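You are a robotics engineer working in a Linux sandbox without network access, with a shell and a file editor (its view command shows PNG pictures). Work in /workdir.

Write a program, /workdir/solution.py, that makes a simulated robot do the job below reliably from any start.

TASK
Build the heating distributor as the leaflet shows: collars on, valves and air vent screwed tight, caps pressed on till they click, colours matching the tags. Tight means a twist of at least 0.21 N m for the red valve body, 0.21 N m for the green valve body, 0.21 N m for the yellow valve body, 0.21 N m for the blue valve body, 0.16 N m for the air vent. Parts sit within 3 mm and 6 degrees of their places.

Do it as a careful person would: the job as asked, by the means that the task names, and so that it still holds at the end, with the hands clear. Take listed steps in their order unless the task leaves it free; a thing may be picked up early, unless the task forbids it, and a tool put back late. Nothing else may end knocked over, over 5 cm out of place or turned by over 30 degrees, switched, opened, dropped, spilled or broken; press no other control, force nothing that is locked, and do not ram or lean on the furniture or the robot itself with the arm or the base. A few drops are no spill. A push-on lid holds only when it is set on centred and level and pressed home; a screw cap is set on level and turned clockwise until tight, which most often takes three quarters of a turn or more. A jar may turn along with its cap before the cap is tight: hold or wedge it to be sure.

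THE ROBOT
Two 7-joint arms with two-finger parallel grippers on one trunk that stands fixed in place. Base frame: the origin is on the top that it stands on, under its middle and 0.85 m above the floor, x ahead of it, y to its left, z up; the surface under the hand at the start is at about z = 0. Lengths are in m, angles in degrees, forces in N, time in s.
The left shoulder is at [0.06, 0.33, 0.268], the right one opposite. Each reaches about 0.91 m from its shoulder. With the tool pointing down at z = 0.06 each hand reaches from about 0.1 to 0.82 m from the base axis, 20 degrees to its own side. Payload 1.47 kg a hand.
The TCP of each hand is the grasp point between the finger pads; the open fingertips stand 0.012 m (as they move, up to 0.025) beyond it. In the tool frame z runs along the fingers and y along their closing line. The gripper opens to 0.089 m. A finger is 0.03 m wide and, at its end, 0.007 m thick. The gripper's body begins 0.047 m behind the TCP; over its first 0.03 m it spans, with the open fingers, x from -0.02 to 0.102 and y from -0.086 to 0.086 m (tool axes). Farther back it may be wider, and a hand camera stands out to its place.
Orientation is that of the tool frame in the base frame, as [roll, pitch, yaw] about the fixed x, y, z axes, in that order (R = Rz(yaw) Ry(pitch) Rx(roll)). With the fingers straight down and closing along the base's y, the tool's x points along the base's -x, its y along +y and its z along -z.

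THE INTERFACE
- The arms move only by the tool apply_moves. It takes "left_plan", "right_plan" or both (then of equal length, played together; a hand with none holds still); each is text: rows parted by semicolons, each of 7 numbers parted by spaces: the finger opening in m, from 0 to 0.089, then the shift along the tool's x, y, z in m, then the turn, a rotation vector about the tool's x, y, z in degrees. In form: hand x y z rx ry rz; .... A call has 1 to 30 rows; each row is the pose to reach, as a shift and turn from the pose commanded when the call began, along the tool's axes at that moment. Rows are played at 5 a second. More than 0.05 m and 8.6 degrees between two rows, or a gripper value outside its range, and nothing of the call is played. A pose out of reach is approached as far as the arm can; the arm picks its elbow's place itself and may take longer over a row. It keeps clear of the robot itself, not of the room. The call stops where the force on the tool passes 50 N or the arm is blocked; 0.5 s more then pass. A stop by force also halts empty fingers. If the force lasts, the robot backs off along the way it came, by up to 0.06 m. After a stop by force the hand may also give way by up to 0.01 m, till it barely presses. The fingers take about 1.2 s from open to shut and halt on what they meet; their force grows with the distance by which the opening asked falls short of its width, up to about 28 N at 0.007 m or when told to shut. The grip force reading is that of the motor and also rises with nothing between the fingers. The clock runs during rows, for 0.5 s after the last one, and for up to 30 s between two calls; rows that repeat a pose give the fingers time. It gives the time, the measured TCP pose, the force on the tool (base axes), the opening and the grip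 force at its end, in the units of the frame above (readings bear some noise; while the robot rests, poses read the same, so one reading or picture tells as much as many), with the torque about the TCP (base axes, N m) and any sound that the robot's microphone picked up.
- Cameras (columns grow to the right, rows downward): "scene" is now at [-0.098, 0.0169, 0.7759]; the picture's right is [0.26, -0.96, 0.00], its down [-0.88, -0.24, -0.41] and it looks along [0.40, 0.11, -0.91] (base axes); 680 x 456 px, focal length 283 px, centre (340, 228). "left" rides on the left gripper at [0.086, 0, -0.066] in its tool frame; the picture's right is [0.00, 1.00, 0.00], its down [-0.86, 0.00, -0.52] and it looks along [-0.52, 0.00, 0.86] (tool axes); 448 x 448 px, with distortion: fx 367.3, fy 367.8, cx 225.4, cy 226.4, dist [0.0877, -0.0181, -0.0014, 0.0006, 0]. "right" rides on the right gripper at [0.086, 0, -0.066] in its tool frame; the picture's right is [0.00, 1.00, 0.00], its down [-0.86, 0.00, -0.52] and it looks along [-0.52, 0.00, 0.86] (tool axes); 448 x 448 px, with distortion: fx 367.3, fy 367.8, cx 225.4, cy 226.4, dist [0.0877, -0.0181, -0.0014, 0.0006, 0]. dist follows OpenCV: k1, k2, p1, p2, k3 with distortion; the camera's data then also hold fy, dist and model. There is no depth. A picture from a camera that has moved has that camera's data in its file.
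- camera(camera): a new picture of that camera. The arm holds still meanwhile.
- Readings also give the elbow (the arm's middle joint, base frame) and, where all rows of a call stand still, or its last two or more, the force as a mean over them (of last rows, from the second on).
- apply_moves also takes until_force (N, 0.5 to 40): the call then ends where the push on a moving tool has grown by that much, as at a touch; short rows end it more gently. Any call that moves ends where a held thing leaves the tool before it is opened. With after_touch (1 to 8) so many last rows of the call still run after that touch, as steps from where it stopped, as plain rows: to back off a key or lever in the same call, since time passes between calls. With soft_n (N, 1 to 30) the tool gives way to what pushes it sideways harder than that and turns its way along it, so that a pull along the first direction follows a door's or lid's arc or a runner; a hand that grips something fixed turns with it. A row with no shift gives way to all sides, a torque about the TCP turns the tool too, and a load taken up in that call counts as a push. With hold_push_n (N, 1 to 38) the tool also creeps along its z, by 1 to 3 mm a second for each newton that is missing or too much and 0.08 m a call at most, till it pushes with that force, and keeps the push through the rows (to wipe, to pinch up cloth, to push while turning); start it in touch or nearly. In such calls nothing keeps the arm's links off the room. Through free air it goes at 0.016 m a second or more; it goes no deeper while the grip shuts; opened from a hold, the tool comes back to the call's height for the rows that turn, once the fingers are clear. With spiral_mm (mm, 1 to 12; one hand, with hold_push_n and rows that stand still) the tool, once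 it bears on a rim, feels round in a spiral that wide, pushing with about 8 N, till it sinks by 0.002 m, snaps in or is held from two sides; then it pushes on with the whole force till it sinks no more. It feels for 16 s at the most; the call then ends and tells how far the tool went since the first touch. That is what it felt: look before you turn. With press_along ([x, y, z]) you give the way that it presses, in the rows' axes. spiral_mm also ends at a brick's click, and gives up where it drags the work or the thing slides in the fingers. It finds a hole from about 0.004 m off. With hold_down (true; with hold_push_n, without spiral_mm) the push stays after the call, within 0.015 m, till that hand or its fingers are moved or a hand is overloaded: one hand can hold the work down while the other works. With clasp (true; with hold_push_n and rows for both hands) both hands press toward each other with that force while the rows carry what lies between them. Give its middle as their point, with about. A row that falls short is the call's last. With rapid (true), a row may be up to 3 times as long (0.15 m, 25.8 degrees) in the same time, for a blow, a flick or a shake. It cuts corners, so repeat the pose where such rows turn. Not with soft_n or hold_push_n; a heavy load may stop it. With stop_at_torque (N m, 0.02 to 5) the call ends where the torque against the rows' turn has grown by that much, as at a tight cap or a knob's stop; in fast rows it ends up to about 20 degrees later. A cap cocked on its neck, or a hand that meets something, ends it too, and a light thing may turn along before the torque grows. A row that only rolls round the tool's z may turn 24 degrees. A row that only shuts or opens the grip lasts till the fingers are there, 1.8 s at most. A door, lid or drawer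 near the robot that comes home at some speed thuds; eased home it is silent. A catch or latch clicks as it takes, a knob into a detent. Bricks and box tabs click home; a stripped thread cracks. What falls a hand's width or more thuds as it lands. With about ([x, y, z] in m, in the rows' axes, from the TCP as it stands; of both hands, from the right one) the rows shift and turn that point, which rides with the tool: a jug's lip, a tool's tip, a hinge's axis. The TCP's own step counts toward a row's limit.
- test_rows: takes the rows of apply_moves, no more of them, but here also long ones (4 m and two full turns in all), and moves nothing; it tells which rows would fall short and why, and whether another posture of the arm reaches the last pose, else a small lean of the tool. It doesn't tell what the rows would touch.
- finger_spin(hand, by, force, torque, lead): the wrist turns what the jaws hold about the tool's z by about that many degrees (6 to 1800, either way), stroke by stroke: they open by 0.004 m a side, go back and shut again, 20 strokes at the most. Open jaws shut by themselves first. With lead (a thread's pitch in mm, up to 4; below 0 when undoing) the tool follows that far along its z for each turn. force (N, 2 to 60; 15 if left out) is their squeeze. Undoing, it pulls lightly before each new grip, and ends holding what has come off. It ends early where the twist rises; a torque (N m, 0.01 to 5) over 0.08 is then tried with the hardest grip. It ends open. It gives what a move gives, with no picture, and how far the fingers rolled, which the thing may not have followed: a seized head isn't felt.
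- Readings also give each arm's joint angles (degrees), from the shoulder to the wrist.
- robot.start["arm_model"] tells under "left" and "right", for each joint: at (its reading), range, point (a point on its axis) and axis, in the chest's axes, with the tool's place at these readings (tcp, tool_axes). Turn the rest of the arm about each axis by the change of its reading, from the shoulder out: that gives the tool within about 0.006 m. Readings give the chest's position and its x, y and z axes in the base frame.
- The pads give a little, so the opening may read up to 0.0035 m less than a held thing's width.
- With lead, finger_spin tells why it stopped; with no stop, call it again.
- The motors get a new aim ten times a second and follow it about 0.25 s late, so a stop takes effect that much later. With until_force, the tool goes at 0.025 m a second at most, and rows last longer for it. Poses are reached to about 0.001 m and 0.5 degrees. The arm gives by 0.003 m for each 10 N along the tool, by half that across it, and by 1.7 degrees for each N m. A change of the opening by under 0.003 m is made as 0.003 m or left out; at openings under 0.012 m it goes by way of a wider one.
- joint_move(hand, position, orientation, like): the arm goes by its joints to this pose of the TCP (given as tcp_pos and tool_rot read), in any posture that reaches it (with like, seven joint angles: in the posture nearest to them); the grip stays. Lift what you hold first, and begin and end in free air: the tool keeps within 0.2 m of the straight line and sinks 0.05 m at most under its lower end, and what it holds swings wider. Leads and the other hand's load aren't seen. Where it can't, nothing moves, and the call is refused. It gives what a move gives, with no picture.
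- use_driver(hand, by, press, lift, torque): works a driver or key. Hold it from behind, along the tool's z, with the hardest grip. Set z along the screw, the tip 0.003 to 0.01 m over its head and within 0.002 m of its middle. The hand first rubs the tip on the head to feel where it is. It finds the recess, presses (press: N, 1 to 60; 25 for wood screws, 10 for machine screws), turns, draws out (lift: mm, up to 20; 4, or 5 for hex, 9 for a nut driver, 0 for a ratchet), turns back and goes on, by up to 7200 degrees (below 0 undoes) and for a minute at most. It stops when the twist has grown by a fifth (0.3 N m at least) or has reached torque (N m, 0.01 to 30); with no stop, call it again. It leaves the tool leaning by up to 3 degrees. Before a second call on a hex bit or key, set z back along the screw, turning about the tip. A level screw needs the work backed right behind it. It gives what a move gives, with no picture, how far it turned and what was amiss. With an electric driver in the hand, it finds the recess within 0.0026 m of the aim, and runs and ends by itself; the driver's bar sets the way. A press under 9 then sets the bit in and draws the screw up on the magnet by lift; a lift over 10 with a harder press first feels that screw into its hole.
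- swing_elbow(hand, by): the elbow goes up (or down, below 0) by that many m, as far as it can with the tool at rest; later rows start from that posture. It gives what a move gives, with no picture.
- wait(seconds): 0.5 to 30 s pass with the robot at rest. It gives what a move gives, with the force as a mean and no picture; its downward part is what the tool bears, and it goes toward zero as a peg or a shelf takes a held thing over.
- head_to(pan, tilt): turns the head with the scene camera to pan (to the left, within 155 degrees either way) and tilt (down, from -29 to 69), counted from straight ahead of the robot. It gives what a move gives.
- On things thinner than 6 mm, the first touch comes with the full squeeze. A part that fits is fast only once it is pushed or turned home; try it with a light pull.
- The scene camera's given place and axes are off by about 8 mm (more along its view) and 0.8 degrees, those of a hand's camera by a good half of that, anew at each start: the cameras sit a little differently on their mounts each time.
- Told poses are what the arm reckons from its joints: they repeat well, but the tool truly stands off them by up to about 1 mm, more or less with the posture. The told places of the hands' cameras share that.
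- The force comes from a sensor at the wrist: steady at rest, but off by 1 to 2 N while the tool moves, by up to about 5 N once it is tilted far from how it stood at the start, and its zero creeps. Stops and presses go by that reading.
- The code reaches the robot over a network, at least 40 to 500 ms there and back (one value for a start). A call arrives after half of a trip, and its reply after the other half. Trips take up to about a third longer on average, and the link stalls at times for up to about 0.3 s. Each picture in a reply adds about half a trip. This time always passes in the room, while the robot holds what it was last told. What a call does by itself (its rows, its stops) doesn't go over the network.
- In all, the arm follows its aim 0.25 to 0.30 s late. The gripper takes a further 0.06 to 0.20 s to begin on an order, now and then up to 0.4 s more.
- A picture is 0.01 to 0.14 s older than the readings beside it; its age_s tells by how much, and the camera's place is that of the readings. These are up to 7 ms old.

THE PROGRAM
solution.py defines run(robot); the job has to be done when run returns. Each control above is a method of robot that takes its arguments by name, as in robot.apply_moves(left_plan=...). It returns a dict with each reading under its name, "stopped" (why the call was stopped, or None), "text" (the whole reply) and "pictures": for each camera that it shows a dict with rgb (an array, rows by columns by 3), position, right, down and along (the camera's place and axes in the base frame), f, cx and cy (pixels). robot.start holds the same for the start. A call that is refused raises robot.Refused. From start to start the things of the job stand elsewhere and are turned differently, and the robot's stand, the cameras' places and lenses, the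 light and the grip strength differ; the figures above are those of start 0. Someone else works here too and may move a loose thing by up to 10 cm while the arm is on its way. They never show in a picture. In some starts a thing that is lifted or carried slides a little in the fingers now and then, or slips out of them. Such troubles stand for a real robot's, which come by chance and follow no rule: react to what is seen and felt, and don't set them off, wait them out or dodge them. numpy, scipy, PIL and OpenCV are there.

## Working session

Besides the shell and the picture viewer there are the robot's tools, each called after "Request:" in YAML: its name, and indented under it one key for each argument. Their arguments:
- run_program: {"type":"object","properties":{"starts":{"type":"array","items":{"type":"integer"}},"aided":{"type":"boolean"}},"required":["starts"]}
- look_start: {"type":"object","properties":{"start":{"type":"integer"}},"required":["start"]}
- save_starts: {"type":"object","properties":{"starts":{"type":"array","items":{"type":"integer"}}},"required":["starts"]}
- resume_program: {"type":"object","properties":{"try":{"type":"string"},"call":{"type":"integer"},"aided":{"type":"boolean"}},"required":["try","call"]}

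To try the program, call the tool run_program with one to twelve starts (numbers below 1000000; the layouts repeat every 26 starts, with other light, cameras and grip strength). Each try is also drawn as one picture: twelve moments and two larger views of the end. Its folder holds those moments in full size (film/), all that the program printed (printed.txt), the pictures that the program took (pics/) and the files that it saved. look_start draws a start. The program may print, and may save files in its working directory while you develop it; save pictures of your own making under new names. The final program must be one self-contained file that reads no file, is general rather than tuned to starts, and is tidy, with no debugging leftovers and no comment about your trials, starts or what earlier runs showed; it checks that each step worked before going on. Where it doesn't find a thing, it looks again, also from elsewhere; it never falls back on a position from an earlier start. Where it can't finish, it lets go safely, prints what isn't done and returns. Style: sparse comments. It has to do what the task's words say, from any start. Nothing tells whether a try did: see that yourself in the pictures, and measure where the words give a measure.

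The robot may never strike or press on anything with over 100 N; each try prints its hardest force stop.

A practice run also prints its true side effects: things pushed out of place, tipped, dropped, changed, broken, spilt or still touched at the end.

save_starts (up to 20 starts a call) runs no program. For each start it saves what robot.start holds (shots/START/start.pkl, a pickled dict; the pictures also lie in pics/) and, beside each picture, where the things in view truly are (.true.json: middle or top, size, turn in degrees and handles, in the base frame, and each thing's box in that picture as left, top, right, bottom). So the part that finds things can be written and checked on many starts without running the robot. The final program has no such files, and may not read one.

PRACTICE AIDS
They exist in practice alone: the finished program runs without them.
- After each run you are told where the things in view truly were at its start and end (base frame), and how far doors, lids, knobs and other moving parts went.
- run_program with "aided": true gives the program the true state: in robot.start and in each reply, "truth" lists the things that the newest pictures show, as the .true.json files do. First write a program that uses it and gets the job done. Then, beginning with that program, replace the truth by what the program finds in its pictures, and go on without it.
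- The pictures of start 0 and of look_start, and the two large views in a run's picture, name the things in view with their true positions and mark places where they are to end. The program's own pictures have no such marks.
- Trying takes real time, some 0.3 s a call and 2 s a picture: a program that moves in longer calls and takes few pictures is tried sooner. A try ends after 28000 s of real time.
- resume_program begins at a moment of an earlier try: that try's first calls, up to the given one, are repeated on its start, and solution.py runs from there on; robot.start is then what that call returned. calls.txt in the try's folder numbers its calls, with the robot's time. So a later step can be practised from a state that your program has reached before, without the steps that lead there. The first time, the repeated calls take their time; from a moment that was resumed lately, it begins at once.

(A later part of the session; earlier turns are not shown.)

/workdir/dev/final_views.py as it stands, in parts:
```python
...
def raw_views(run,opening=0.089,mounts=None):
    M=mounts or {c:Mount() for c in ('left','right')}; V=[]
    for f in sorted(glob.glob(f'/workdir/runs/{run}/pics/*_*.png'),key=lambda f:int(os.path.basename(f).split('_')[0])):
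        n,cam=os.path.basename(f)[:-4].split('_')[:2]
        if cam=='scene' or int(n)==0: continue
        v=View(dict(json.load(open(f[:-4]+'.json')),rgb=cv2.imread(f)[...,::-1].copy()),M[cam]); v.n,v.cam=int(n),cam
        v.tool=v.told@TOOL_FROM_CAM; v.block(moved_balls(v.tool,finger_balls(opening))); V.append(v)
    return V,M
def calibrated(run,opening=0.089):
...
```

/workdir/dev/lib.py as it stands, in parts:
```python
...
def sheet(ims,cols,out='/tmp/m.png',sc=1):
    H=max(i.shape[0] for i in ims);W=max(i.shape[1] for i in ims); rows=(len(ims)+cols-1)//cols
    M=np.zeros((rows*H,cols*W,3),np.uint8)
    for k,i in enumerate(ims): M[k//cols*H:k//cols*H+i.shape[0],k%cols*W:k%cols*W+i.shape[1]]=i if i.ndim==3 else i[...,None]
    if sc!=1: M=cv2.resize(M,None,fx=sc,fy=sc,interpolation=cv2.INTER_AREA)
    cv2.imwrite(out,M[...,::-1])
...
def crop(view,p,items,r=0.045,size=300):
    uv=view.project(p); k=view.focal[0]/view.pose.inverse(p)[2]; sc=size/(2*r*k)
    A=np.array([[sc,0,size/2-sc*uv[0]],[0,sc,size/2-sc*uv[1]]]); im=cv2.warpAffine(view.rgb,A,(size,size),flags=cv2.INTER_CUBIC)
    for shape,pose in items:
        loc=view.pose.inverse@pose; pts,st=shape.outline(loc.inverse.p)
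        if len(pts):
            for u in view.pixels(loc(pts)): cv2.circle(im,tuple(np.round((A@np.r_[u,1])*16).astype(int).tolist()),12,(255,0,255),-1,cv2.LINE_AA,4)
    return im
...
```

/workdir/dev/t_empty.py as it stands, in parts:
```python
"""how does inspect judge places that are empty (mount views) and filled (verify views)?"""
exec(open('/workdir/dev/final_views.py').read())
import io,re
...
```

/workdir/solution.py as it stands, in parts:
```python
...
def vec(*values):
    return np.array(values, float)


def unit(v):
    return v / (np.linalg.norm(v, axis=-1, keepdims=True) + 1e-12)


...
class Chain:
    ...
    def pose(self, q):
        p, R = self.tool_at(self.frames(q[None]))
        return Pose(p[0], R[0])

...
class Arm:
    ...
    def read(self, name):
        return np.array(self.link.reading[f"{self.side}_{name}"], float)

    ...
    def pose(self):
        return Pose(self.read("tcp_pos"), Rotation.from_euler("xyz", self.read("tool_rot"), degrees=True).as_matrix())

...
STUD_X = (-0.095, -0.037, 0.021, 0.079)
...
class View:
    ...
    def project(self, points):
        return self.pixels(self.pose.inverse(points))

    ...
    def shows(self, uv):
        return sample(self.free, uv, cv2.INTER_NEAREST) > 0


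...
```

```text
truly, at the end (base frame, m): distributor bar middle [0.253, 0.063, 0.044], turned -34.0 degrees; seal collar middle [0.222, 0.082, 0.071], turned 59.0 degrees; seal collar middle [0.271, 0.051, 0.071], turned 102.0 degrees; seal collar middle [0.319, 0.018, 0.071], turned -25.0 degrees; red valve body middle [0.174, 0.115, 0.099], turned -157.0 degrees; red valve cap middle [0.174, 0.115, 0.123], turned 1.0 degrees; green valve body middle [0.222, 0.083, 0.099], turned -113.0 degrees; green valve cap middle [0.222, 0.083, 0.123], turned 52.0 degrees; yellow valve body middle [0.27, 0.051, 0.099], turned -128.0 degrees; yellow valve cap middle [0.27, 0.051, 0.123], turned 131.0 degrees; blue valve body middle [0.318, 0.019, 0.099], turned 38.0 degrees; blue valve cap middle [0.318, 0.019, 0.123], turned -57.0 degrees; air vent middle [0.361, -0.01, 0.094], turned -58.0 degrees; leaflet middle [0.264, -0.669, 0.133], turned -90.0 degrees; rice cooker cancel button middle [0.49, 0.451, 0.075], slid to -0.0 (shut 0.0, open 0.003); noodle block middle [0.52, -0.53, 0.041], turned -80.0 degrees
truly, parts that move: camping stove knob turns from 0 (shut) to 150 (open) degrees: 0 at the start, 0 to 0 on the way, 0 at the end; canister lever turns from 0 (shut) to 45 (open) degrees: 0 at the start, 0 to 0 on the way, 0 at the end; rice cooker cancel button slides from 0 (shut) to 3 (open) mm: -0 at the start, -0 to -0 on the way, -0 at the end; rice cooker cook button slides from 0 (shut) to 3 (open) mm: -0 at the start, -0 to -0 on the way, -0 at the end; kitchen scale tare button slides from 0 (shut) to 2 (open) mm: -0 at the start, -0 to -0 on the way, -0 at the end
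The distributor is built.

start 908270: the program ran to its end; ended at 365 s after 156 calls; force stops 0; side effects: none; picture: runs/045_start908270/film.png
truly, at the start (base frame, m): distributor bar middle [0.271, 0.075, 0.044], turned -1.0 degrees; seal collar middle [0.381, 0.511, 0.01], turned 3.0 degrees; seal collar middle [0.225, 0.455, 0.009], turned -86.0 degrees; seal collar middle [0.234, 0.296, 0.009], turned -114.0 degrees; red valve body middle [0.361, 0.447, 0.018], turned 31.0 degrees; red valve cap middle [0.318, -0.309, 0.017], turned 133.0 degrees; green valve body middle [0.309, 0.497, 0.018], turned -133.0 degrees; green valve cap middle [0.256, -0.393, 0.017], turned 90.0 degrees; yellow valve body middle [0.286, 0.352, 0.018], turned -135.0 degrees; yellow valve cap middle [0.205, -0.28, 0.017], turned -77.0 degrees; blue valve body middle [0.272, 0.43, 0.018], turned -118.0 degrees; blue valve cap middle [0.256, -0.193, 0.017], turned -132.0 degrees; air vent middle [0.213, -0.337, 0.019], turned 123.0 degrees; canister lever middle [0.429, -0.063, 0.062], turned to 0.0 degrees (shut 0.0, open 45.0); camping stove knob middle [0.435, -0.12, 0.05], turned to 0.0 degrees (shut 0.0, open 150.0); noodle pot middle [0.58, 0.065, 0.151], turned -90.0 degrees
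truly, at the end (base frame, m): distributor bar middle [0.271, 0.075, 0.044], turned -1.0 degrees; seal collar middle [0.382, 0.512, 0.01], turned 0.0 degrees; seal collar middle [0.235, 0.075, 0.071], turned -170.0 degrees; seal collar middle [0.177, 0.076, 0.071], turned -164.0 degrees; seal collar middle [0.293, 0.074, 0.071], turned 65.0 degrees; red valve body middle [0.36, 0.449, 0.018], turned 29.0 degrees; red valve cap middle [0.318, -0.309, 0.017], turned 133.0 degrees; green valve body middle [0.31, 0.501, 0.018], turned -135.0 degrees; green valve cap middle [0.256, -0.393, 0.017], turned 90.0 degrees; yellow valve body middle [0.281, 0.356, 0.018], turned -137.0 degrees; yellow valve cap middle [0.205, -0.28, 0.017], turned -77.0 degrees; blue valve body middle [0.27, 0.435, 0.018], turned -120.0 degrees; blue valve cap middle [0.256, -0.193, 0.017], turned -132.0 degrees; air vent middle [0.213, -0.337, 0.019], turned 123.0 degrees; leaflet middle [0.296, -0.682, 0.133], turned -90.0 degrees; rice cooker cancel button middle [0.49, 0.451, 0.075], slid to -0.0 (shut 0.0, open 0.003)
truly, parts that move: canister lever turns from 0 (shut) to 45 (open) degrees: 0 at the start, 0 to 0 on the way, 0 at the end; camping stove knob turns from 0 (shut) to 150 (open) degrees: 0 at the start, 0 to 0 on the way, 0 at the end; rice cooker cancel button slides from 0 (shut) to 3 (open) mm: -0 at the start, -0 to -0 on the way, -0 at the end; kitchen scale tare button slides from 0 (shut) to 2 (open) mm: -0 at the start, -0 to -0 on the way, -0 at the end; rice cooker cook button slides from 0 (shut) to 3 (open) mm: -0 at the start, -0 to -0 on the way, -0 at the end
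the collar is caught on something; trying again
a collar is jammed on something and can't be lifted by itself
Not done: collar, red valve, green valve, yellow valve, blue valve, air vent, red cap, green cap, yellow cap, blue cap

start 50833: the program ran to its end; ended at 1336 s after 661 calls; force stops 0; side effects: none; picture: runs/045_start50833/film.png
truly, at the start (base frame, m): distributor bar middle [0.262, 0.03, 0.044], turned 13.0 degrees; seal collar middle [0.255, 0.448, 0.009], turned 32.0 degrees; seal collar middle [0.234, 0.353, 0.009], turned -89.0 degrees; seal collar middle [0.277, 0.291, 0.009], turned -132.0 degrees; red valve body middle [0.301, 0.343, 0.018], turned -78.0 degrees; red valve cap middle [0.351, -0.205, 0.017], turned -63.0 degrees; green valve body middle [0.348, 0.463, 0.018], turned 30.0 degrees; green valve cap middle [0.244, -0.298, 0.017], turned -73.0 degrees; yellow valve body middle [0.335, 0.3, 0.028], turned -85.0 degrees; yellow valve cap middle [0.235, -0.243, 0.017], turned 77.0 degrees; blue valve body middle [0.273, 0.509, 0.018], turned -8.0 degrees; blue valve cap middle [0.295, -0.194, 0.017], turned 121.0 degrees; air vent middle [0.294, -0.374, 0.019], turned 119.0 degrees; rice cooker cook button middle [0.49, 0.379, 0.075], slid to -0.0 (shut 0.0, open 0.003); canister lever middle [0.429, -0.063, 0.062], turned to 0.0 degrees (shut 0.0, open 45.0); camping stove knob middle [0.435, -0.12, 0.05], turned to 0.0 degrees (shut 0.0, open 150.0)
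truly, at the end (base frame, m): distributor bar middle [0.262, 0.03, 0.044], turned 12.0 degrees; seal collar middle [0.339, 0.046, 0.071], turned -130.0 degrees; seal collar middle [0.282, 0.034, 0.071], turned 165.0 degrees; red valve body middle [0.169, 0.01, 0.099], turned -155.0 degrees; red valve cap middle [0.169, 0.01, 0.123], turned -20.0 degrees; green valve body middle [0.226, 0.022, 0.099], turned 101.0 degrees; green valve cap middle [0.226, 0.022, 0.123], turned -119.0 degrees; yellow valve body middle [0.282, 0.034, 0.099], turned -109.0 degrees; yellow valve cap middle [0.282, 0.034, 0.123], turned -31.0 degrees; blue valve body middle [0.339, 0.047, 0.099], turned -101.0 degrees; blue valve cap middle [0.339, 0.047, 0.123], turned 149.0 degrees; air vent middle [0.39, 0.058, 0.094], turned 143.0 degrees; leaflet middle [0.296, -0.682, 0.133], turned -90.0 degrees; rice cooker cancel button middle [0.49, 0.451, 0.075], slid to -0.0 (shut 0.0, open 0.003); noodle block middle [0.52, -0.53, 0.041], turned -80.0 degrees; noodle bowl middle [0.52, -0.53, 0.038], turned -161.0 degrees
truly, parts that move: rice cooker cook button slides from 0 (shut) to 3 (open) mm: -0 at the start, -0 to -0 on the way, -0 at the end; canister lever turns from 0 (shut) to 45 (open) degrees: 0 at the start, 0 to 0 on the way, 0 at the end; camping stove knob turns from 0 (shut) to 150 (open) degrees: 0 at the start, 0 to 0 on the way, 0 at the end; rice cooker cancel button slides from 0 (shut) to 3 (open) mm: -0 at the start, -0 to -0 on the way, -0 at the end; kitchen scale tare button slides from 0 (shut) to 2 (open) mm: -0 at the start, -0 to -0 on the way, -0 at the end; rice cooker lid turns from 0 (shut) to 92 (open) degrees: -0 at the start, -0 to -0 on the way, -0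 at the end; canister cover turns from 0 (shut) to 88 (open) degrees: -0 at the start, -0 to -0 on the way, -0 at the end
the red valve is not where it was; trying again
The distributor is built.

start 888587: the program ran to its end; ended at 1003 s after 499 calls; force stops 0; side effects: none; picture: runs/045_start888587/film.png
truly, at the start (base frame, m): distributor bar middle [0.27, -0.02, 0.044], turned -50.0 degrees; seal collar middle [0.267, 0.428, 0.009], turned 72.0 degrees; seal collar middle [0.256, 0.338, 0.009], turned -90.0 degrees; seal collar middle [0.259, 0.29, 0.009], turned 21.0 degrees; seal collar middle [0.227, 0.194, 0.009], turned 121.0 degrees; red valve body middle [0.336, 0.271, 0.028], turned -90.0 degrees; red valve cap middle [0.368, -0.515, 0.017], turned 69.0 degrees; green valve body middle [0.336, 0.405, 0.028], turned -90.0 degrees; green valve cap middle [0.271, -0.46, 0.017], turned 132.0 degrees; yellow valve body middle [0.361, 0.226, 0.018], turned 158.0 degrees; yellow valve cap middle [0.345, -0.451, 0.017], turned -32.0 degrees; blue valve body middle [0.336, 0.338, 0.028], turned -90.0 degrees; blue valve cap middle [0.279, -0.4, 0.017], turned 96.0 degrees; air vent middle [0.333, -0.321, 0.019], turned -81.0 degrees; noodle pot middle [0.58, -0.035, 0.151], turned -90.0 degrees; camping stove knob middle [0.435, -0.22, 0.05], turned to 0.0 degrees (shut 0.0, open 150.0)
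truly, at the end (base frame, m): distributor bar middle [0.27, -0.02, 0.044], turned -50.0 degrees; seal collar middle [0.284, -0.037, 0.071], turned 113.0 degrees; seal collar middle [0.247, 0.008, 0.071], turned 25.0 degrees; seal collar middle [0.209, 0.052, 0.071], turned 19.0 degrees; seal collar middle [0.321, -0.081, 0.071], turned -95.0 degrees; red valve body middle [0.209, 0.053, 0.099], turned -128.0 degrees; red valve cap middle [0.209, 0.053, 0.123], turned 19.0 degrees; green valve body middle [0.246, 0.008, 0.099], turned -132.0 degrees; green valve cap middle [0.246, 0.008, 0.123], turned -101.0 degrees; yellow valve body middle [0.284, -0.036, 0.099], turned 39.0 degrees; yellow valve cap middle [0.284, -0.036, 0.123], turned 38.0 degrees; blue valve body middle [0.321, -0.08, 0.099], turned -156.0 degrees; blue valve cap middle [0.321, -0.08, 0.123], turned 151.0 degrees; air vent middle [0.355, -0.12, 0.094], turned -59.0 degrees; leaflet middle [0.286, -0.786, 0.133], turned -91.0 degrees; noodle block middle [0.52, -0.63, 0.041], turned -80.0 degrees
truly, parts that move: camping stove knob turns from 0 (shut) to 150 (open) degrees: 0 at the start, 0 to 0 on the way, 0 at the end; canister lever turns from 0 (shut) to 45 (open) degrees: 0 at the start, 0 to 0 on the way, 0 at the end; kitchen scale tare button slides from 0 (shut) to 2 (open) mm: -0 at the start, -0 to -0 on the way, -0 at the end; rice cooker cook button slides from 0 (shut) to 3 (open) mm: -0 at the start, -0 to -0 on the way, -0 at the end; rice cooker cancel button slides from 0 (shut) to 3 (open) mm: -0 at the start, -0 to -0 on the way, -0 at the end; lid lock handle turns from 0 (shut) to 90 (open) degrees: 0 at the start, 0 to 0 on the way, 0 at the end; rice cooker lid turns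 from 0 (shut) to 92 (open) degrees: -0 at the start, -0 to -0 on the way, -0 at the end
there is no room for the fingers at the collar; trying again
there is no room for the fingers at the collar; trying again
The distributor is built.

start 490731: the program ran to its end; ended at 1210 s after 628 calls; force stops 0; side effects: none; picture: runs/045_start490731/film.png
truly, at the start (base frame, m): distributor bar middle [0.248, 0.022, 0.044], turned -32.0 degrees; seal collar middle [0.241, 0.482, 0.009], turned 7.0 degrees; seal collar middle [0.251, 0.434, 0.009], turned -91.0 degrees; seal collar middle [0.25, 0.367, 0.009], turned -91.0 degrees; seal collar middle [0.249, 0.3, 0.009], turned -91.0 degrees; red valve body middle [0.327, 0.354, 0.018], turned 135.0 degrees; red valve cap middle [0.285, -0.183, 0.017], turned -116.0 degrees; green valve body middle [0.344, 0.399, 0.018], turned -106.0 degrees; green valve cap middle [0.27, -0.259, 0.017], turned -143.0 degrees; yellow valve body middle [0.25, 0.526, 0.018], turned 86.0 degrees; yellow valve cap middle [0.205, -0.245, 0.017], turned -25.0 degrees; blue valve body middle [0.297, 0.407, 0.018], turned 90.0 degrees; blue valve cap middle [0.29, -0.393, 0.017], turned 20.0 degrees; air vent middle [0.293, -0.341, 0.019], turned 108.0 degrees; canister lever middle [0.429, -0.063, 0.062], turned to 0.0 degrees (shut 0.0, open 45.0); camping stove knob middle [0.435, -0.12, 0.05], turned to 0.0 degrees (shut 0.0, open 150.0)
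truly, at the end (base frame, m): distributor bar middle [0.248, 0.024, 0.044], turned -32.0 degrees; seal collar middle [0.316, -0.019, 0.071], turned -102.0 degrees; seal collar middle [0.266, 0.012, 0.071], turned -75.0 degrees; red valve body middle [0.168, 0.074, 0.099], turned 41.0 degrees; red valve cap middle [0.168, 0.074, 0.123], turned -132.0 degrees; green valve body middle [0.217, 0.043, 0.099], turned 66.0 degrees; green valve cap middle [0.217, 0.043, 0.123], turned -131.0 degrees; yellow valve body middle [0.266, 0.013, 0.099], turned 68.0 degrees; yellow valve cap middle [0.266, 0.013, 0.123], turned -118.0 degrees; blue valve body middle [0.315, -0.018, 0.099], turned 25.0 degrees; blue valve cap middle [0.315, -0.018, 0.123], turned 152.0 degrees; air vent middle [0.359, -0.046, 0.094], turned -113.0 degrees; leaflet middle [0.263, -0.67, 0.133], turned -91.0 degrees; rice cooker cancel button middle [0.49, 0.451, 0.075], slid to -0.0 (shut 0.0, open 0.003); noodle block middle [0.52, -0.53, 0.041], turned -80.0 degrees; noodle bowl middle [0.52, -0.53, 0.038], turned -161.0 degrees
truly, parts that move: canister lever turns from 0 (shut) to 45 (open) degrees: 0 at the start, 0 to 0 on the way, 0 at the end; camping stove knob turns from 0 (shut) to 150 (open) degrees: 0 at the start, 0 to 0 on the way, 0 at the end; lid lock handle turns from 0 (shut) to 90 (open) degrees: 0 at the start, 0 to 0 on the way, 0 at the end; rice cooker cancel button slides from 0 (shut) to 3 (open) mm: -0 at the start, -0 to -0 on the way, -0 at the end; kitchen scale tare button slides from 0 (shut) to 2 (open) mm: -0 at the start, -0 to -0 on the way, -0 at the end; rice cooker cook button slides from 0 (shut) to 3 (open) mm: -0 at the start, -0 to -0 on the way, -0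 at the end; canister cover turns from 0 (shut) to 88 (open) degrees: -0 at the start, -0 to -0 on the way, -0 at the end; rice cooker lid turns from 0 (shut) to 92 (open) degrees: -0 at the start, -0 to -0 on the way, -0 at the end
the red valve was not gripped; trying again
the red valve is not where it was; trying again
the air vent slipped out of the fingers; trying again
The distributor is built.

start 272334: the program ran to its end; ended at 1181 s after 575 calls; force stops 0; side effects: none; picture: runs/045_start272334/film.png
truly, at the start (base frame, m): distributor bar middle [0.234, 0.121, 0.044], turned 167.0 degrees; seal collar middle [0.214, 0.594, 0.009], turned -83.0 degrees; seal collar middle [0.23, 0.461, 0.009], turned -83.0 degrees; seal collar middle [0.238, 0.395, 0.009], turned -83.0 degrees; red valve body middle [0.34, 0.492, 0.018], turned 5.0 degrees; red valve cap middle [0.226, -0.211, 0.017], turned -36.0 degrees; green valve body middle [0.293, 0.604, 0.028], turned -83.0 degrees; green valve cap middle [0.306, -0.332, 0.017], turned -148.0 degrees; yellow valve body middle [0.287, 0.391, 0.018], turned -111.0 degrees; yellow valve cap middle [0.362, -0.112, 0.017], turned -177.0 degrees; blue valve body middle [0.272, 0.528, 0.018], turned 142.0 degrees; blue valve cap middle [0.355, -0.278, 0.017], turned 101.0 degrees; air vent middle [0.276, -0.15, 0.019], turned 0.0 degrees; canister cover middle [0.598, -0.02, 0.083], turned to -0.0 degrees (shut 0.0, open 88.0); noodle pot middle [0.58, 0.165, 0.151], turned -90.0 degrees; canister lever middle [0.429, 0.037, 0.062], turned to 0.0 degrees (shut 0.0, open 45.0)
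truly, at the end (base frame, m): distributor bar middle [0.233, 0.122, 0.044], turned 167.0 degrees; seal collar middle [0.156, 0.139, 0.071], turned -53.0 degrees; red valve body middle [0.326, 0.1, 0.099], turned -63.0 degrees; red valve cap middle [0.326, 0.1, 0.123], turned -79.0 degrees; green valve body middle [0.269, 0.113, 0.099], turned -164.0 degrees; green valve cap middle [0.269, 0.113, 0.123], turned 97.0 degrees; yellow valve body middle [0.213, 0.127, 0.099], turned -121.0 degrees; yellow valve cap middle [0.213, 0.127, 0.123], turned -159.0 degrees; blue valve body middle [0.156, 0.14, 0.099], turned 125.0 degrees; blue valve cap middle [0.156, 0.14, 0.123], turned 149.0 degrees; air vent middle [0.106, 0.152, 0.094], turned -171.0 degrees; leaflet middle [0.296, -0.582, 0.133], turned -90.0 degrees; rice cooker cancel button middle [0.49, 0.551, 0.075], slid to -0.0 (shut 0.0, open 0.003); rice cooker cook button middle [0.49, 0.479, 0.075], slid to -0.0 (shut 0.0, open 0.003); lid lock handle middle [0.647, 0.515, 0.248], turned to 0.0 degrees (shut 0.0, open 90.0); small grey tray middle [0.266, 0.5, 0.006], turned -83.0 degrees
truly, parts that move: canister cover turns from 0 (shut) to 88 (open) degrees: -0 at the start, -0 to -0 on the way, -0 at the end; canister lever turns from 0 (shut) to 45 (open) degrees: 0 at the start, 0 to 0 on the way, 0 at the end; rice cooker cancel button slides from 0 (shut) to 3 (open) mm: -0 at the start, -0 to -0 on the way, -0 at the end; rice cooker cook button slides from 0 (shut) to 3 (open) mm: -0 at the start, -0 to -0 on the way, -0 at the end; camping stove knob turns from 0 (shut) to 150 (open) degrees: 0 at the start, 0 to 0 on the way, 0 at the end; kitchen scale tare button slides from 0 (shut) to 2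 (open) mm: -0 at the start, -0 to -0 on the way, -0 at the end; lid lock handle turns from 0 (shut) to 90 (open) degrees: 0 at the start, 0 to 0 on the way, 0 at the end
the collar was not gripped; trying again
The distributor is built.

start 357203: the program ran to its end; ended at 1150 s after 595 calls; force stops 0; side effects: none; picture: runs/045_start357203/film.png
truly, at the start (base frame, m): distributor bar middle [0.25, -0.058, 0.044], turned -23.0 degrees; seal collar middle [0.252, 0.381, 0.009], turned -20.0 degrees; seal collar middle [0.232, 0.319, 0.009], turned 7.0 degrees; seal collar middle [0.218, 0.253, 0.009], turned 45.0 degrees; seal collar middle [0.268, 0.182, 0.009], turned 14.0 degrees; red valve body middle [0.325, 0.277, 0.018], turned -56.0 degrees; green valve body middle [0.334, 0.398, 0.028], turned -91.0 degrees; yellow valve body middle [0.329, 0.197, 0.028], turned -91.0 degrees; yellow valve cap middle [0.353, -0.445, 0.017], turned 51.0 degrees; blue valve body middle [0.351, 0.346, 0.018], turned -106.0 degrees; blue valve cap middle [0.298, -0.292, 0.017], turned -57.0 degrees; air vent middle [0.228, -0.285, 0.019], turned 69.0 degrees; noodle pot middle [0.58, -0.035, 0.151], turned -90.0 degrees; rice cooker cook button middle [0.49, 0.279, 0.075], slid to -0.0 (shut 0.0, open 0.003); canister lever middle [0.429, -0.163, 0.062], turned to 0.0 degrees (shut 0.0, open 45.0); camping stove middle [0.58, -0.085, 0.054], turned -90.0 degrees
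truly, at the end (base frame, m): distributor bar middle [0.25, -0.057, 0.044], turned -23.0 degrees; seal collar middle [0.323, -0.089, 0.071], turned -127.0 degrees; seal collar middle [0.27, -0.066, 0.071], turned -100.0 degrees; red valve body middle [0.163, -0.02, 0.099], turned -135.0 degrees; red valve cap middle [0.163, -0.02, 0.123], turned 32.0 degrees; green valve body middle [0.216, -0.043, 0.099], turned -163.0 degrees; green valve cap middle [0.216, -0.043, 0.123], turned 117.0 degrees; yellow valve body middle [0.269, -0.066, 0.099], turned -116.0 degrees; yellow valve cap middle [0.269, -0.066, 0.123], turned 178.0 degrees; blue valve body middle [0.322, -0.089, 0.099], turned 86.0 degrees; blue valve cap middle [0.322, -0.089, 0.123], turned -64.0 degrees; air vent middle [0.37, -0.109, 0.094], turned 95.0 degrees; leaflet middle [0.27, -0.778, 0.133], turned -93.0 degrees; noodle block middle [0.52, -0.63, 0.041], turned -80.0 degrees; noodle bowl middle [0.52, -0.63, 0.038], turned -161.0 degrees; small blue tray middle [0.28, -0.393, 0.006], turned -88.0 degrees
truly, parts that move: rice cooker cook button slides from 0 (shut) to 3 (open) mm: -0 at the start, -0 to -0 on the way, -0 at the end; canister lever turns from 0 (shut) to 45 (open) degrees: 0 at the start, 0 to 0 on the way, 0 at the end; kitchen scale tare button slides from 0 (shut) to 2 (open) mm: -0 at the start, -0 to -0 on the way, -0 at the end; camping stove knob turns from 0 (shut) to 150 (open) degrees: 0 at the start, 0 to 0 on the way, 0 at the end; canister cover turns from 0 (shut) to 88 (open) degrees: -0 at the start, -0 to -0 on the way, -0 at the end; rice cooker cancel button slides from 0 (shut) to 3 (open) mm: -0 at the start, -0 to -0 on the way, -0 at the end; lid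 lock handle turns from 0 (shut) to 90 (open) degrees: 0 at the start, 0 to 0 on the way, 0 at the end; rice cooker lid turns from 0 (shut) to 92 (open) degrees: -0 at the start, -0 to -0 on the way, -0 at the end
the green valve slipped out of the fingers; trying again
the red valve is not where it was; trying again
The distributor is built.

start 757725: the program ran to its end; ended at 1238 s after 609 calls; force stops 0; side effects: none; picture: runs/045_start757725/film.png
truly, at the start (base frame, m): distributor bar middle [0.248, 0.022, 0.044], turned -32.0 degrees; seal collar middle [0.241, 0.482, 0.009], turned 7.0 degrees; seal collar middle [0.251, 0.434, 0.009], turned -91.0 degrees; seal collar middle [0.25, 0.367, 0.009], turned -91.0 degrees; seal collar middle [0.249, 0.3, 0.009], turned -91.0 degrees; red valve body middle [0.327, 0.354, 0.018], turned 135.0 degrees; red valve cap middle [0.285, -0.183, 0.017], turned -116.0 degrees; green valve body middle [0.344, 0.399, 0.018], turned -106.0 degrees; green valve cap middle [0.27, -0.259, 0.017], turned -143.0 degrees; yellow valve body middle [0.25, 0.526, 0.018], turned 86.0 degrees; yellow valve cap middle [0.205, -0.245, 0.017], turned -25.0 degrees; blue valve body middle [0.297, 0.407, 0.018], turned 90.0 degrees; blue valve cap middle [0.29, -0.393, 0.017], turned 20.0 degrees; air vent middle [0.293, -0.341, 0.019], turned 108.0 degrees; lid lock handle middle [0.647, 0.415, 0.248], turned to 0.0 degrees (shut 0.0, open 90.0); canister lever middle [0.429, -0.063, 0.062], turned to 0.0 degrees (shut 0.0, open 45.0)
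truly, at the end (base frame, m): distributor bar middle [0.249, 0.022, 0.044], turned -32.0 degrees; seal collar middle [0.316, -0.02, 0.071], turned -100.0 degrees; seal collar middle [0.266, 0.011, 0.071], turned 133.0 degrees; red valve body middle [0.168, 0.072, 0.099], turned 45.0 degrees; red valve cap middle [0.168, 0.072, 0.123], turned -27.0 degrees; green valve body middle [0.217, 0.042, 0.099], turned 45.0 degrees; green valve cap middle [0.217, 0.042, 0.123], turned -99.0 degrees; yellow valve body middle [0.266, 0.011, 0.099], turned 53.0 degrees; yellow valve cap middle [0.266, 0.011, 0.123], turned -101.0 degrees; blue valve body middle [0.316, -0.019, 0.099], turned 27.0 degrees; blue valve cap middle [0.316, -0.019, 0.123], turned 152.0 degrees; air vent middle [0.36, -0.047, 0.094], turned 95.0 degrees; leaflet middle [0.263, -0.67, 0.133], turned -91.0 degrees; rice cooker cancel button middle [0.49, 0.451, 0.075], slid to -0.0 (shut 0.0, open 0.003); noodle block middle [0.52, -0.53, 0.041], turned -80.0 degrees; noodle bowl middle [0.52, -0.53, 0.038], turned -161.0 degrees
truly, parts that move: lid lock handle turns from 0 (shut) to 90 (open) degrees: 0 at the start, 0 to 0 on the way, 0 at the end; canister lever turns from 0 (shut) to 45 (open) degrees: 0 at the start, 0 to 0 on the way, 0 at the end; camping stove knob turns from 0 (shut) to 150 (open) degrees: 0 at the start, 0 to 0 on the way, 0 at the end; rice cooker cancel button slides from 0 (shut) to 3 (open) mm: -0 at the start, -0 to -0 on the way, -0 at the end; kitchen scale tare button slides from 0 (shut) to 2 (open) mm: -0 at the start, -0 to -0 on the way, -0 at the end; rice cooker cook button slides from 0 (shut) to 3 (open) mm: -0 at the start, -0 to -0 on the way, -0 at the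 end
the yellow valve slipped out of the fingers; trying again
The distributor is built.

start 135090: the program ran to its end; ended at 1366 s after 675 calls; force stops 0; side effects: none; picture: runs/045_start135090/film.png
truly, at the start (base frame, m): distributor bar middle [0.238, -0.153, 0.044], turned -101.0 degrees; seal collar middle [0.224, 0.303, 0.009], turned 82.0 degrees; seal collar middle [0.277, 0.254, 0.009], turned 132.0 degrees; seal collar middle [0.224, 0.173, 0.009], turned 124.0 degrees; seal collar middle [0.247, 0.105, 0.009], turned -91.0 degrees; red valve body middle [0.305, 0.154, 0.018], turned 56.0 degrees; green valve body middle [0.337, 0.324, 0.018], turned 78.0 degrees; green valve cap middle [0.341, -0.377, 0.017], turned -124.0 degrees; yellow valve body middle [0.353, 0.123, 0.018], turned 57.0 degrees; yellow valve cap middle [0.268, -0.558, 0.017], turned -105.0 degrees; blue valve body middle [0.36, 0.227, 0.018], turned -3.0 degrees; blue valve cap middle [0.319, -0.451, 0.017], turned -82.0 degrees; air vent middle [0.34, -0.526, 0.019], turned 170.0 degrees; noodle pot middle [0.58, -0.135, 0.151], turned -90.0 degrees; canister lever middle [0.429, -0.263, 0.062], turned to 0.0 degrees (shut 0.0, open 45.0); camping stove knob middle [0.435, -0.32, 0.05], turned to 0.0 degrees (shut 0.0, open 150.0)
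truly, at the end (base frame, m): distributor bar middle [0.238, -0.154, 0.044], turned -101.0 degrees; seal collar middle [0.223, -0.231, 0.071], turned -171.0 degrees; seal collar middle [0.233, -0.174, 0.071], turned -158.0 degrees; red valve body middle [0.256, -0.06, 0.099], turned -72.0 degrees; red valve cap middle [0.256, -0.06, 0.123], turned -139.0 degrees; green valve body middle [0.245, -0.117, 0.099], turned -66.0 degrees; green valve cap middle [0.245, -0.117, 0.123], turned -86.0 degrees; yellow valve body middle [0.233, -0.174, 0.099], turned 37.0 degrees; yellow valve cap middle [0.233, -0.174, 0.123], turned -12.0 degrees; blue valve body middle [0.222, -0.231, 0.099], turned 9.0 degrees; blue valve cap middle [0.222, -0.231, 0.123], turned -37.0 degrees; air vent middle [0.212, -0.282, 0.094], turned 165.0 degrees; small blue tray middle [0.286, -0.49, 0.006], turned -93.0 degrees; leaflet middle [0.281, -0.869, 0.133], turned -90.0 degrees; noodle block middle [0.52, -0.73, 0.041], turned -80.0 degrees; noodle bowl middle [0.52, -0.73, 0.038], turned -161.0 degrees
truly, parts that move: canister lever turns from 0 (shut) to 45 (open) degrees: 0 at the start, 0 to 0 on the way, 0 at the end; camping stove knob turns from 0 (shut) to 150 (open) degrees: 0 at the start, 0 to 0 on the way, 0 at the end; lid lock handle turns from 0 (shut) to 90 (open) degrees: 0 at the start, 0 to 0 on the way, 0 at the end; rice cooker lid turns from 0 (shut) to 92 (open) degrees: -0 at the start, -0 to -0 on the way, -0 at the end; rice cooker cook button slides from 0 (shut) to 3 (open) mm: -0 at the start, -0 to -0 on the way, -0 at the end; kitchen scale tare button slides from 0 (shut) to 2 (open) mm: -0 at the start, -0 to -0 on the way, -0 at the end; rice cooker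 cancel button slides from 0 (shut) to 3 (open) mm: -0 at the start, -0 to -0 on the way, -0 at the end; canister cover turns from 0 (shut) to 88 (open) degrees: -0 at the start, -0 to -0 on the way, -0 at the end
the air vent did not go onto its place; trying again
The distributor is built.
```

```bash
cd /workdir && export OMP_NUM_THREADS=1 OPENBLAS_NUM_THREADS=1 && cmp solution.py /tmp/final_4.py && echo same && cat > /tmp/e8.py <<'E'
exec(open('/workdir/dev/final_views.py').read())
ims=[]
for s in (478108,654278,590957,313920,50833,888587,490731,272334,357203,757725,135090):
    run=f'045_start{s}'; V,M,b=calibrated(run,0.04)
    pts=b.bar(vec(*[(x,0,0.071) for x in STUD_X]))
    late=V[-14:]
    def score(v):
        uv=v.project(pts); side=abs(unit(v.pose.p-pts.mean(0))@b.bar.R[:,1])
        return v.shows(uv).sum()+side+0.02*late.index(v)
    v=max(late,key=score); im=v.rgb.copy(); cv2.putText(im,f"{s} pic {v.n}/{V[-1].n}",(5,20),0,0.6,(255,0,0),2); ims.append(im)
V,M=raw_views('045_start908270'); im=crop(V[-1],vec(0.381,0.511,0.01),[],0.06,448); cv2.putText(im,"908270 (failed)",(5,20),0,0.6,(255,0,0),2); ims.append(im)
sheet(ims,4)
E
python3 /tmp/e8.py
```

```text
same
```

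View /tmp/m.png

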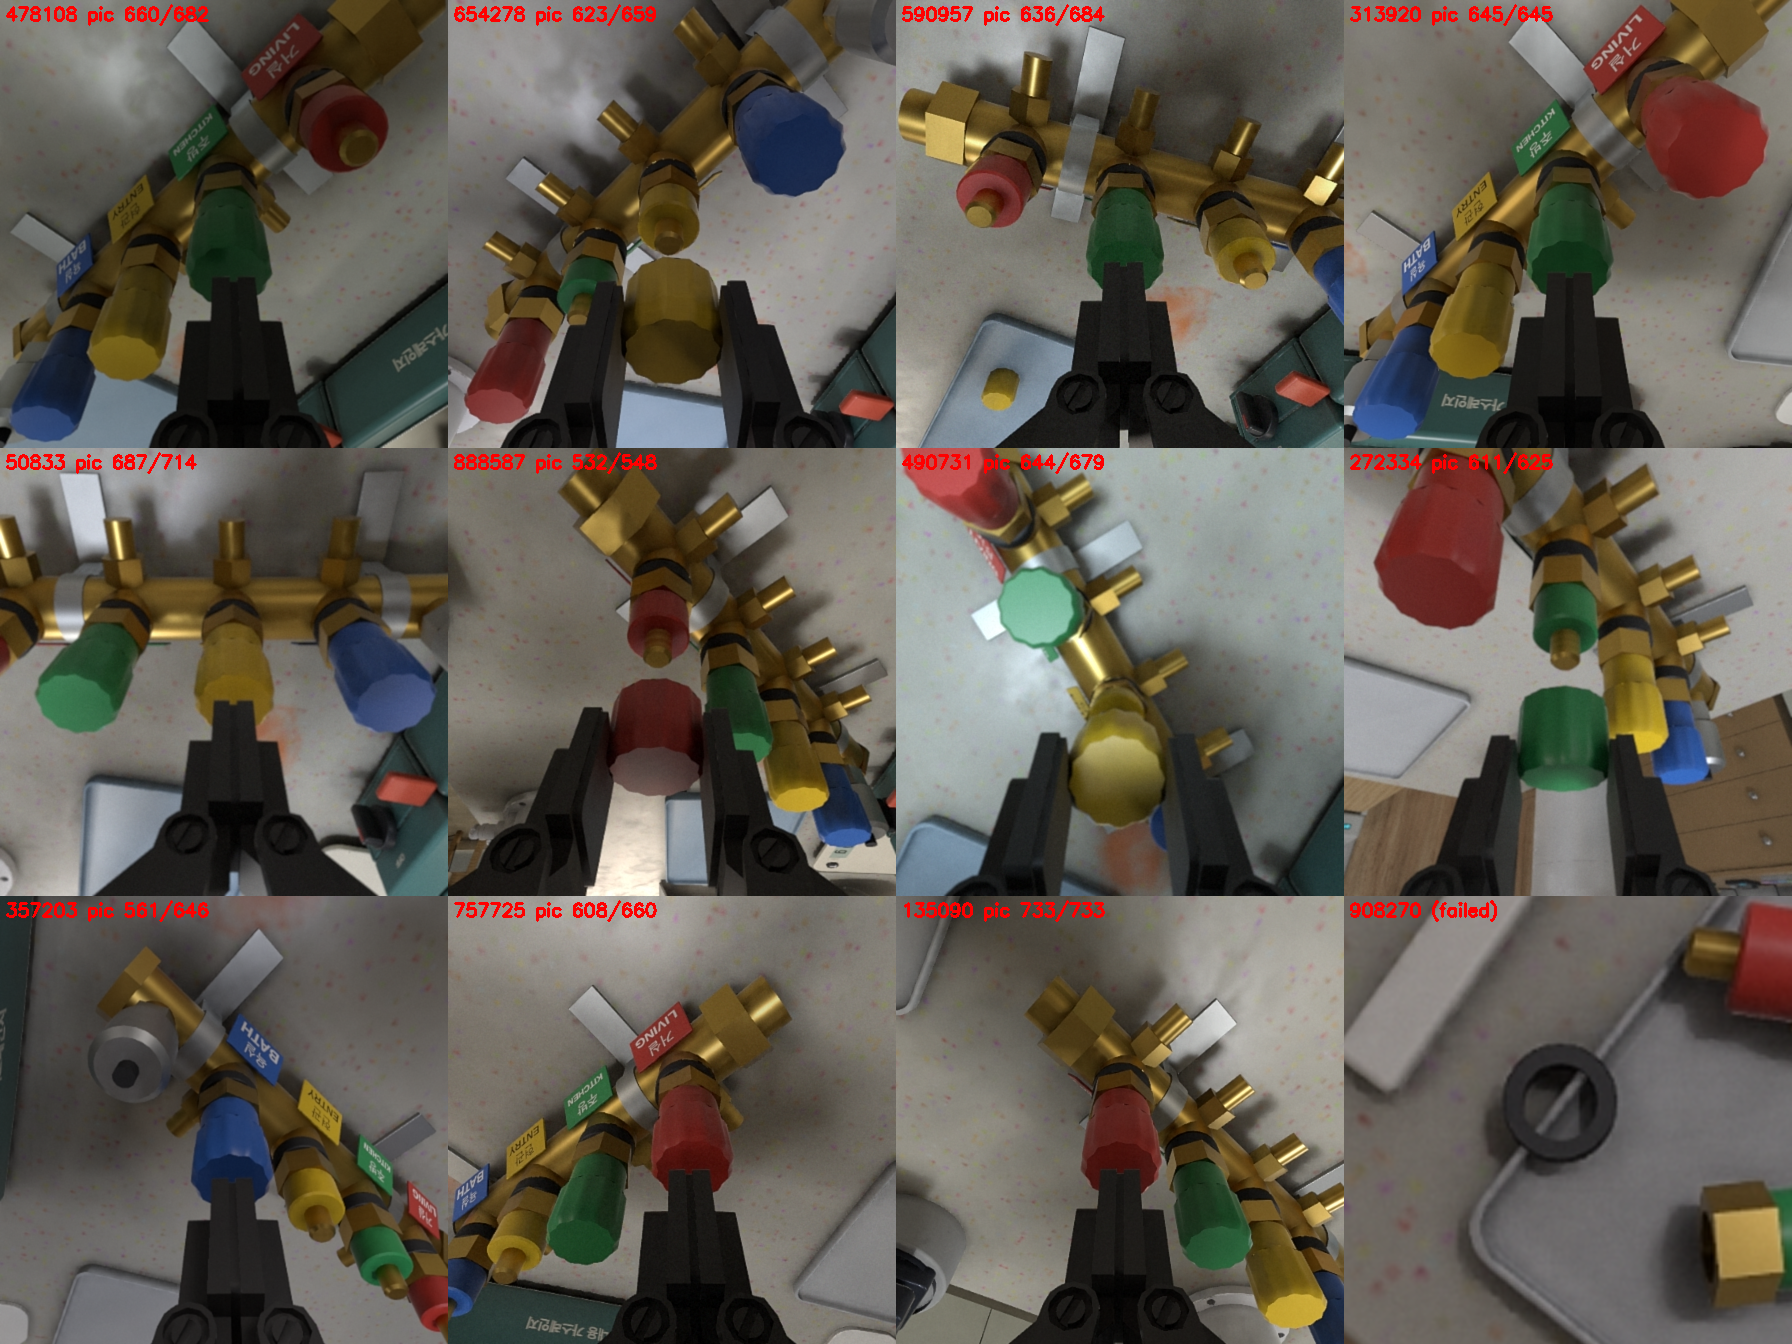

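```bash
cd /workdir && cmp solution.py /tmp/final_4.py && echo "identical to the tested build"; python3 -m py_compile solution.py && echo compiles; grep -n -E "^(import|from) " solution.py; grep -n -i -E "trial|\bstart [0-9]|\brun [0-9]|layout|debug|todo|truth|open\(|imwrite|np\.(load|save)" solution.py; echo "--prints"; grep -n "print(" solution.py; echo "--comments"; grep -n "#" solution.py | grep -v -- "# -----" | cut -c1-140
```

```text
identical to the tested build
compiles
2:from collections import namedtuple
3:from functools import cached_property
4:from itertools import permutations, product
6:import cv2
7:import numpy as np
8:from scipy.spatial.transform import Rotation
--prints
2020:                    print(trouble)
2040:                    print(f"{trouble}; trying again")
2089:            print(trouble)
2092:    print("Not done: " + ", ".join(undone) if undone else "The distributor is built.")
--comments
88:# A box or, if round, a cylinder about its z.
224:        # The joint housings stand out to one side, the opposite one on the left arm.
446:        # Random steps grow from both ends until two of them can be joined.
628:        # A seam where two pieces run into each other doesn't show.
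1071:    # A standing cap that is cut off looks like one that lies.
1082:    # Rims and shadows look like a collar on its edge, but are paler or run on.
1087:    # Knobs and shadows along the back can pass for parts.
1191:    # The gleam along the air vent can pass for its outline.
1203:# Keep-out zones of the workplace: the things along the back, the wall, the camera's pole and the shelves overhead.
1206:# Low things stand before these in places only: from which x on, and how high.
1326:        # The boss under a collar has a collar's outline, so there the paint decides.
1428:        # A collar that is hemmed in is taken by its wall, with a finger's corner in the bore.
1443:            # Once the part is tipped up, the hand has to stay off the table.
1812:        # Each miss tells where the stud is not, and a touch on its chamfer that it is near.
1828:                # A picture leaves open how far along its line of sight the part sits; the stud's flat top tells.
```

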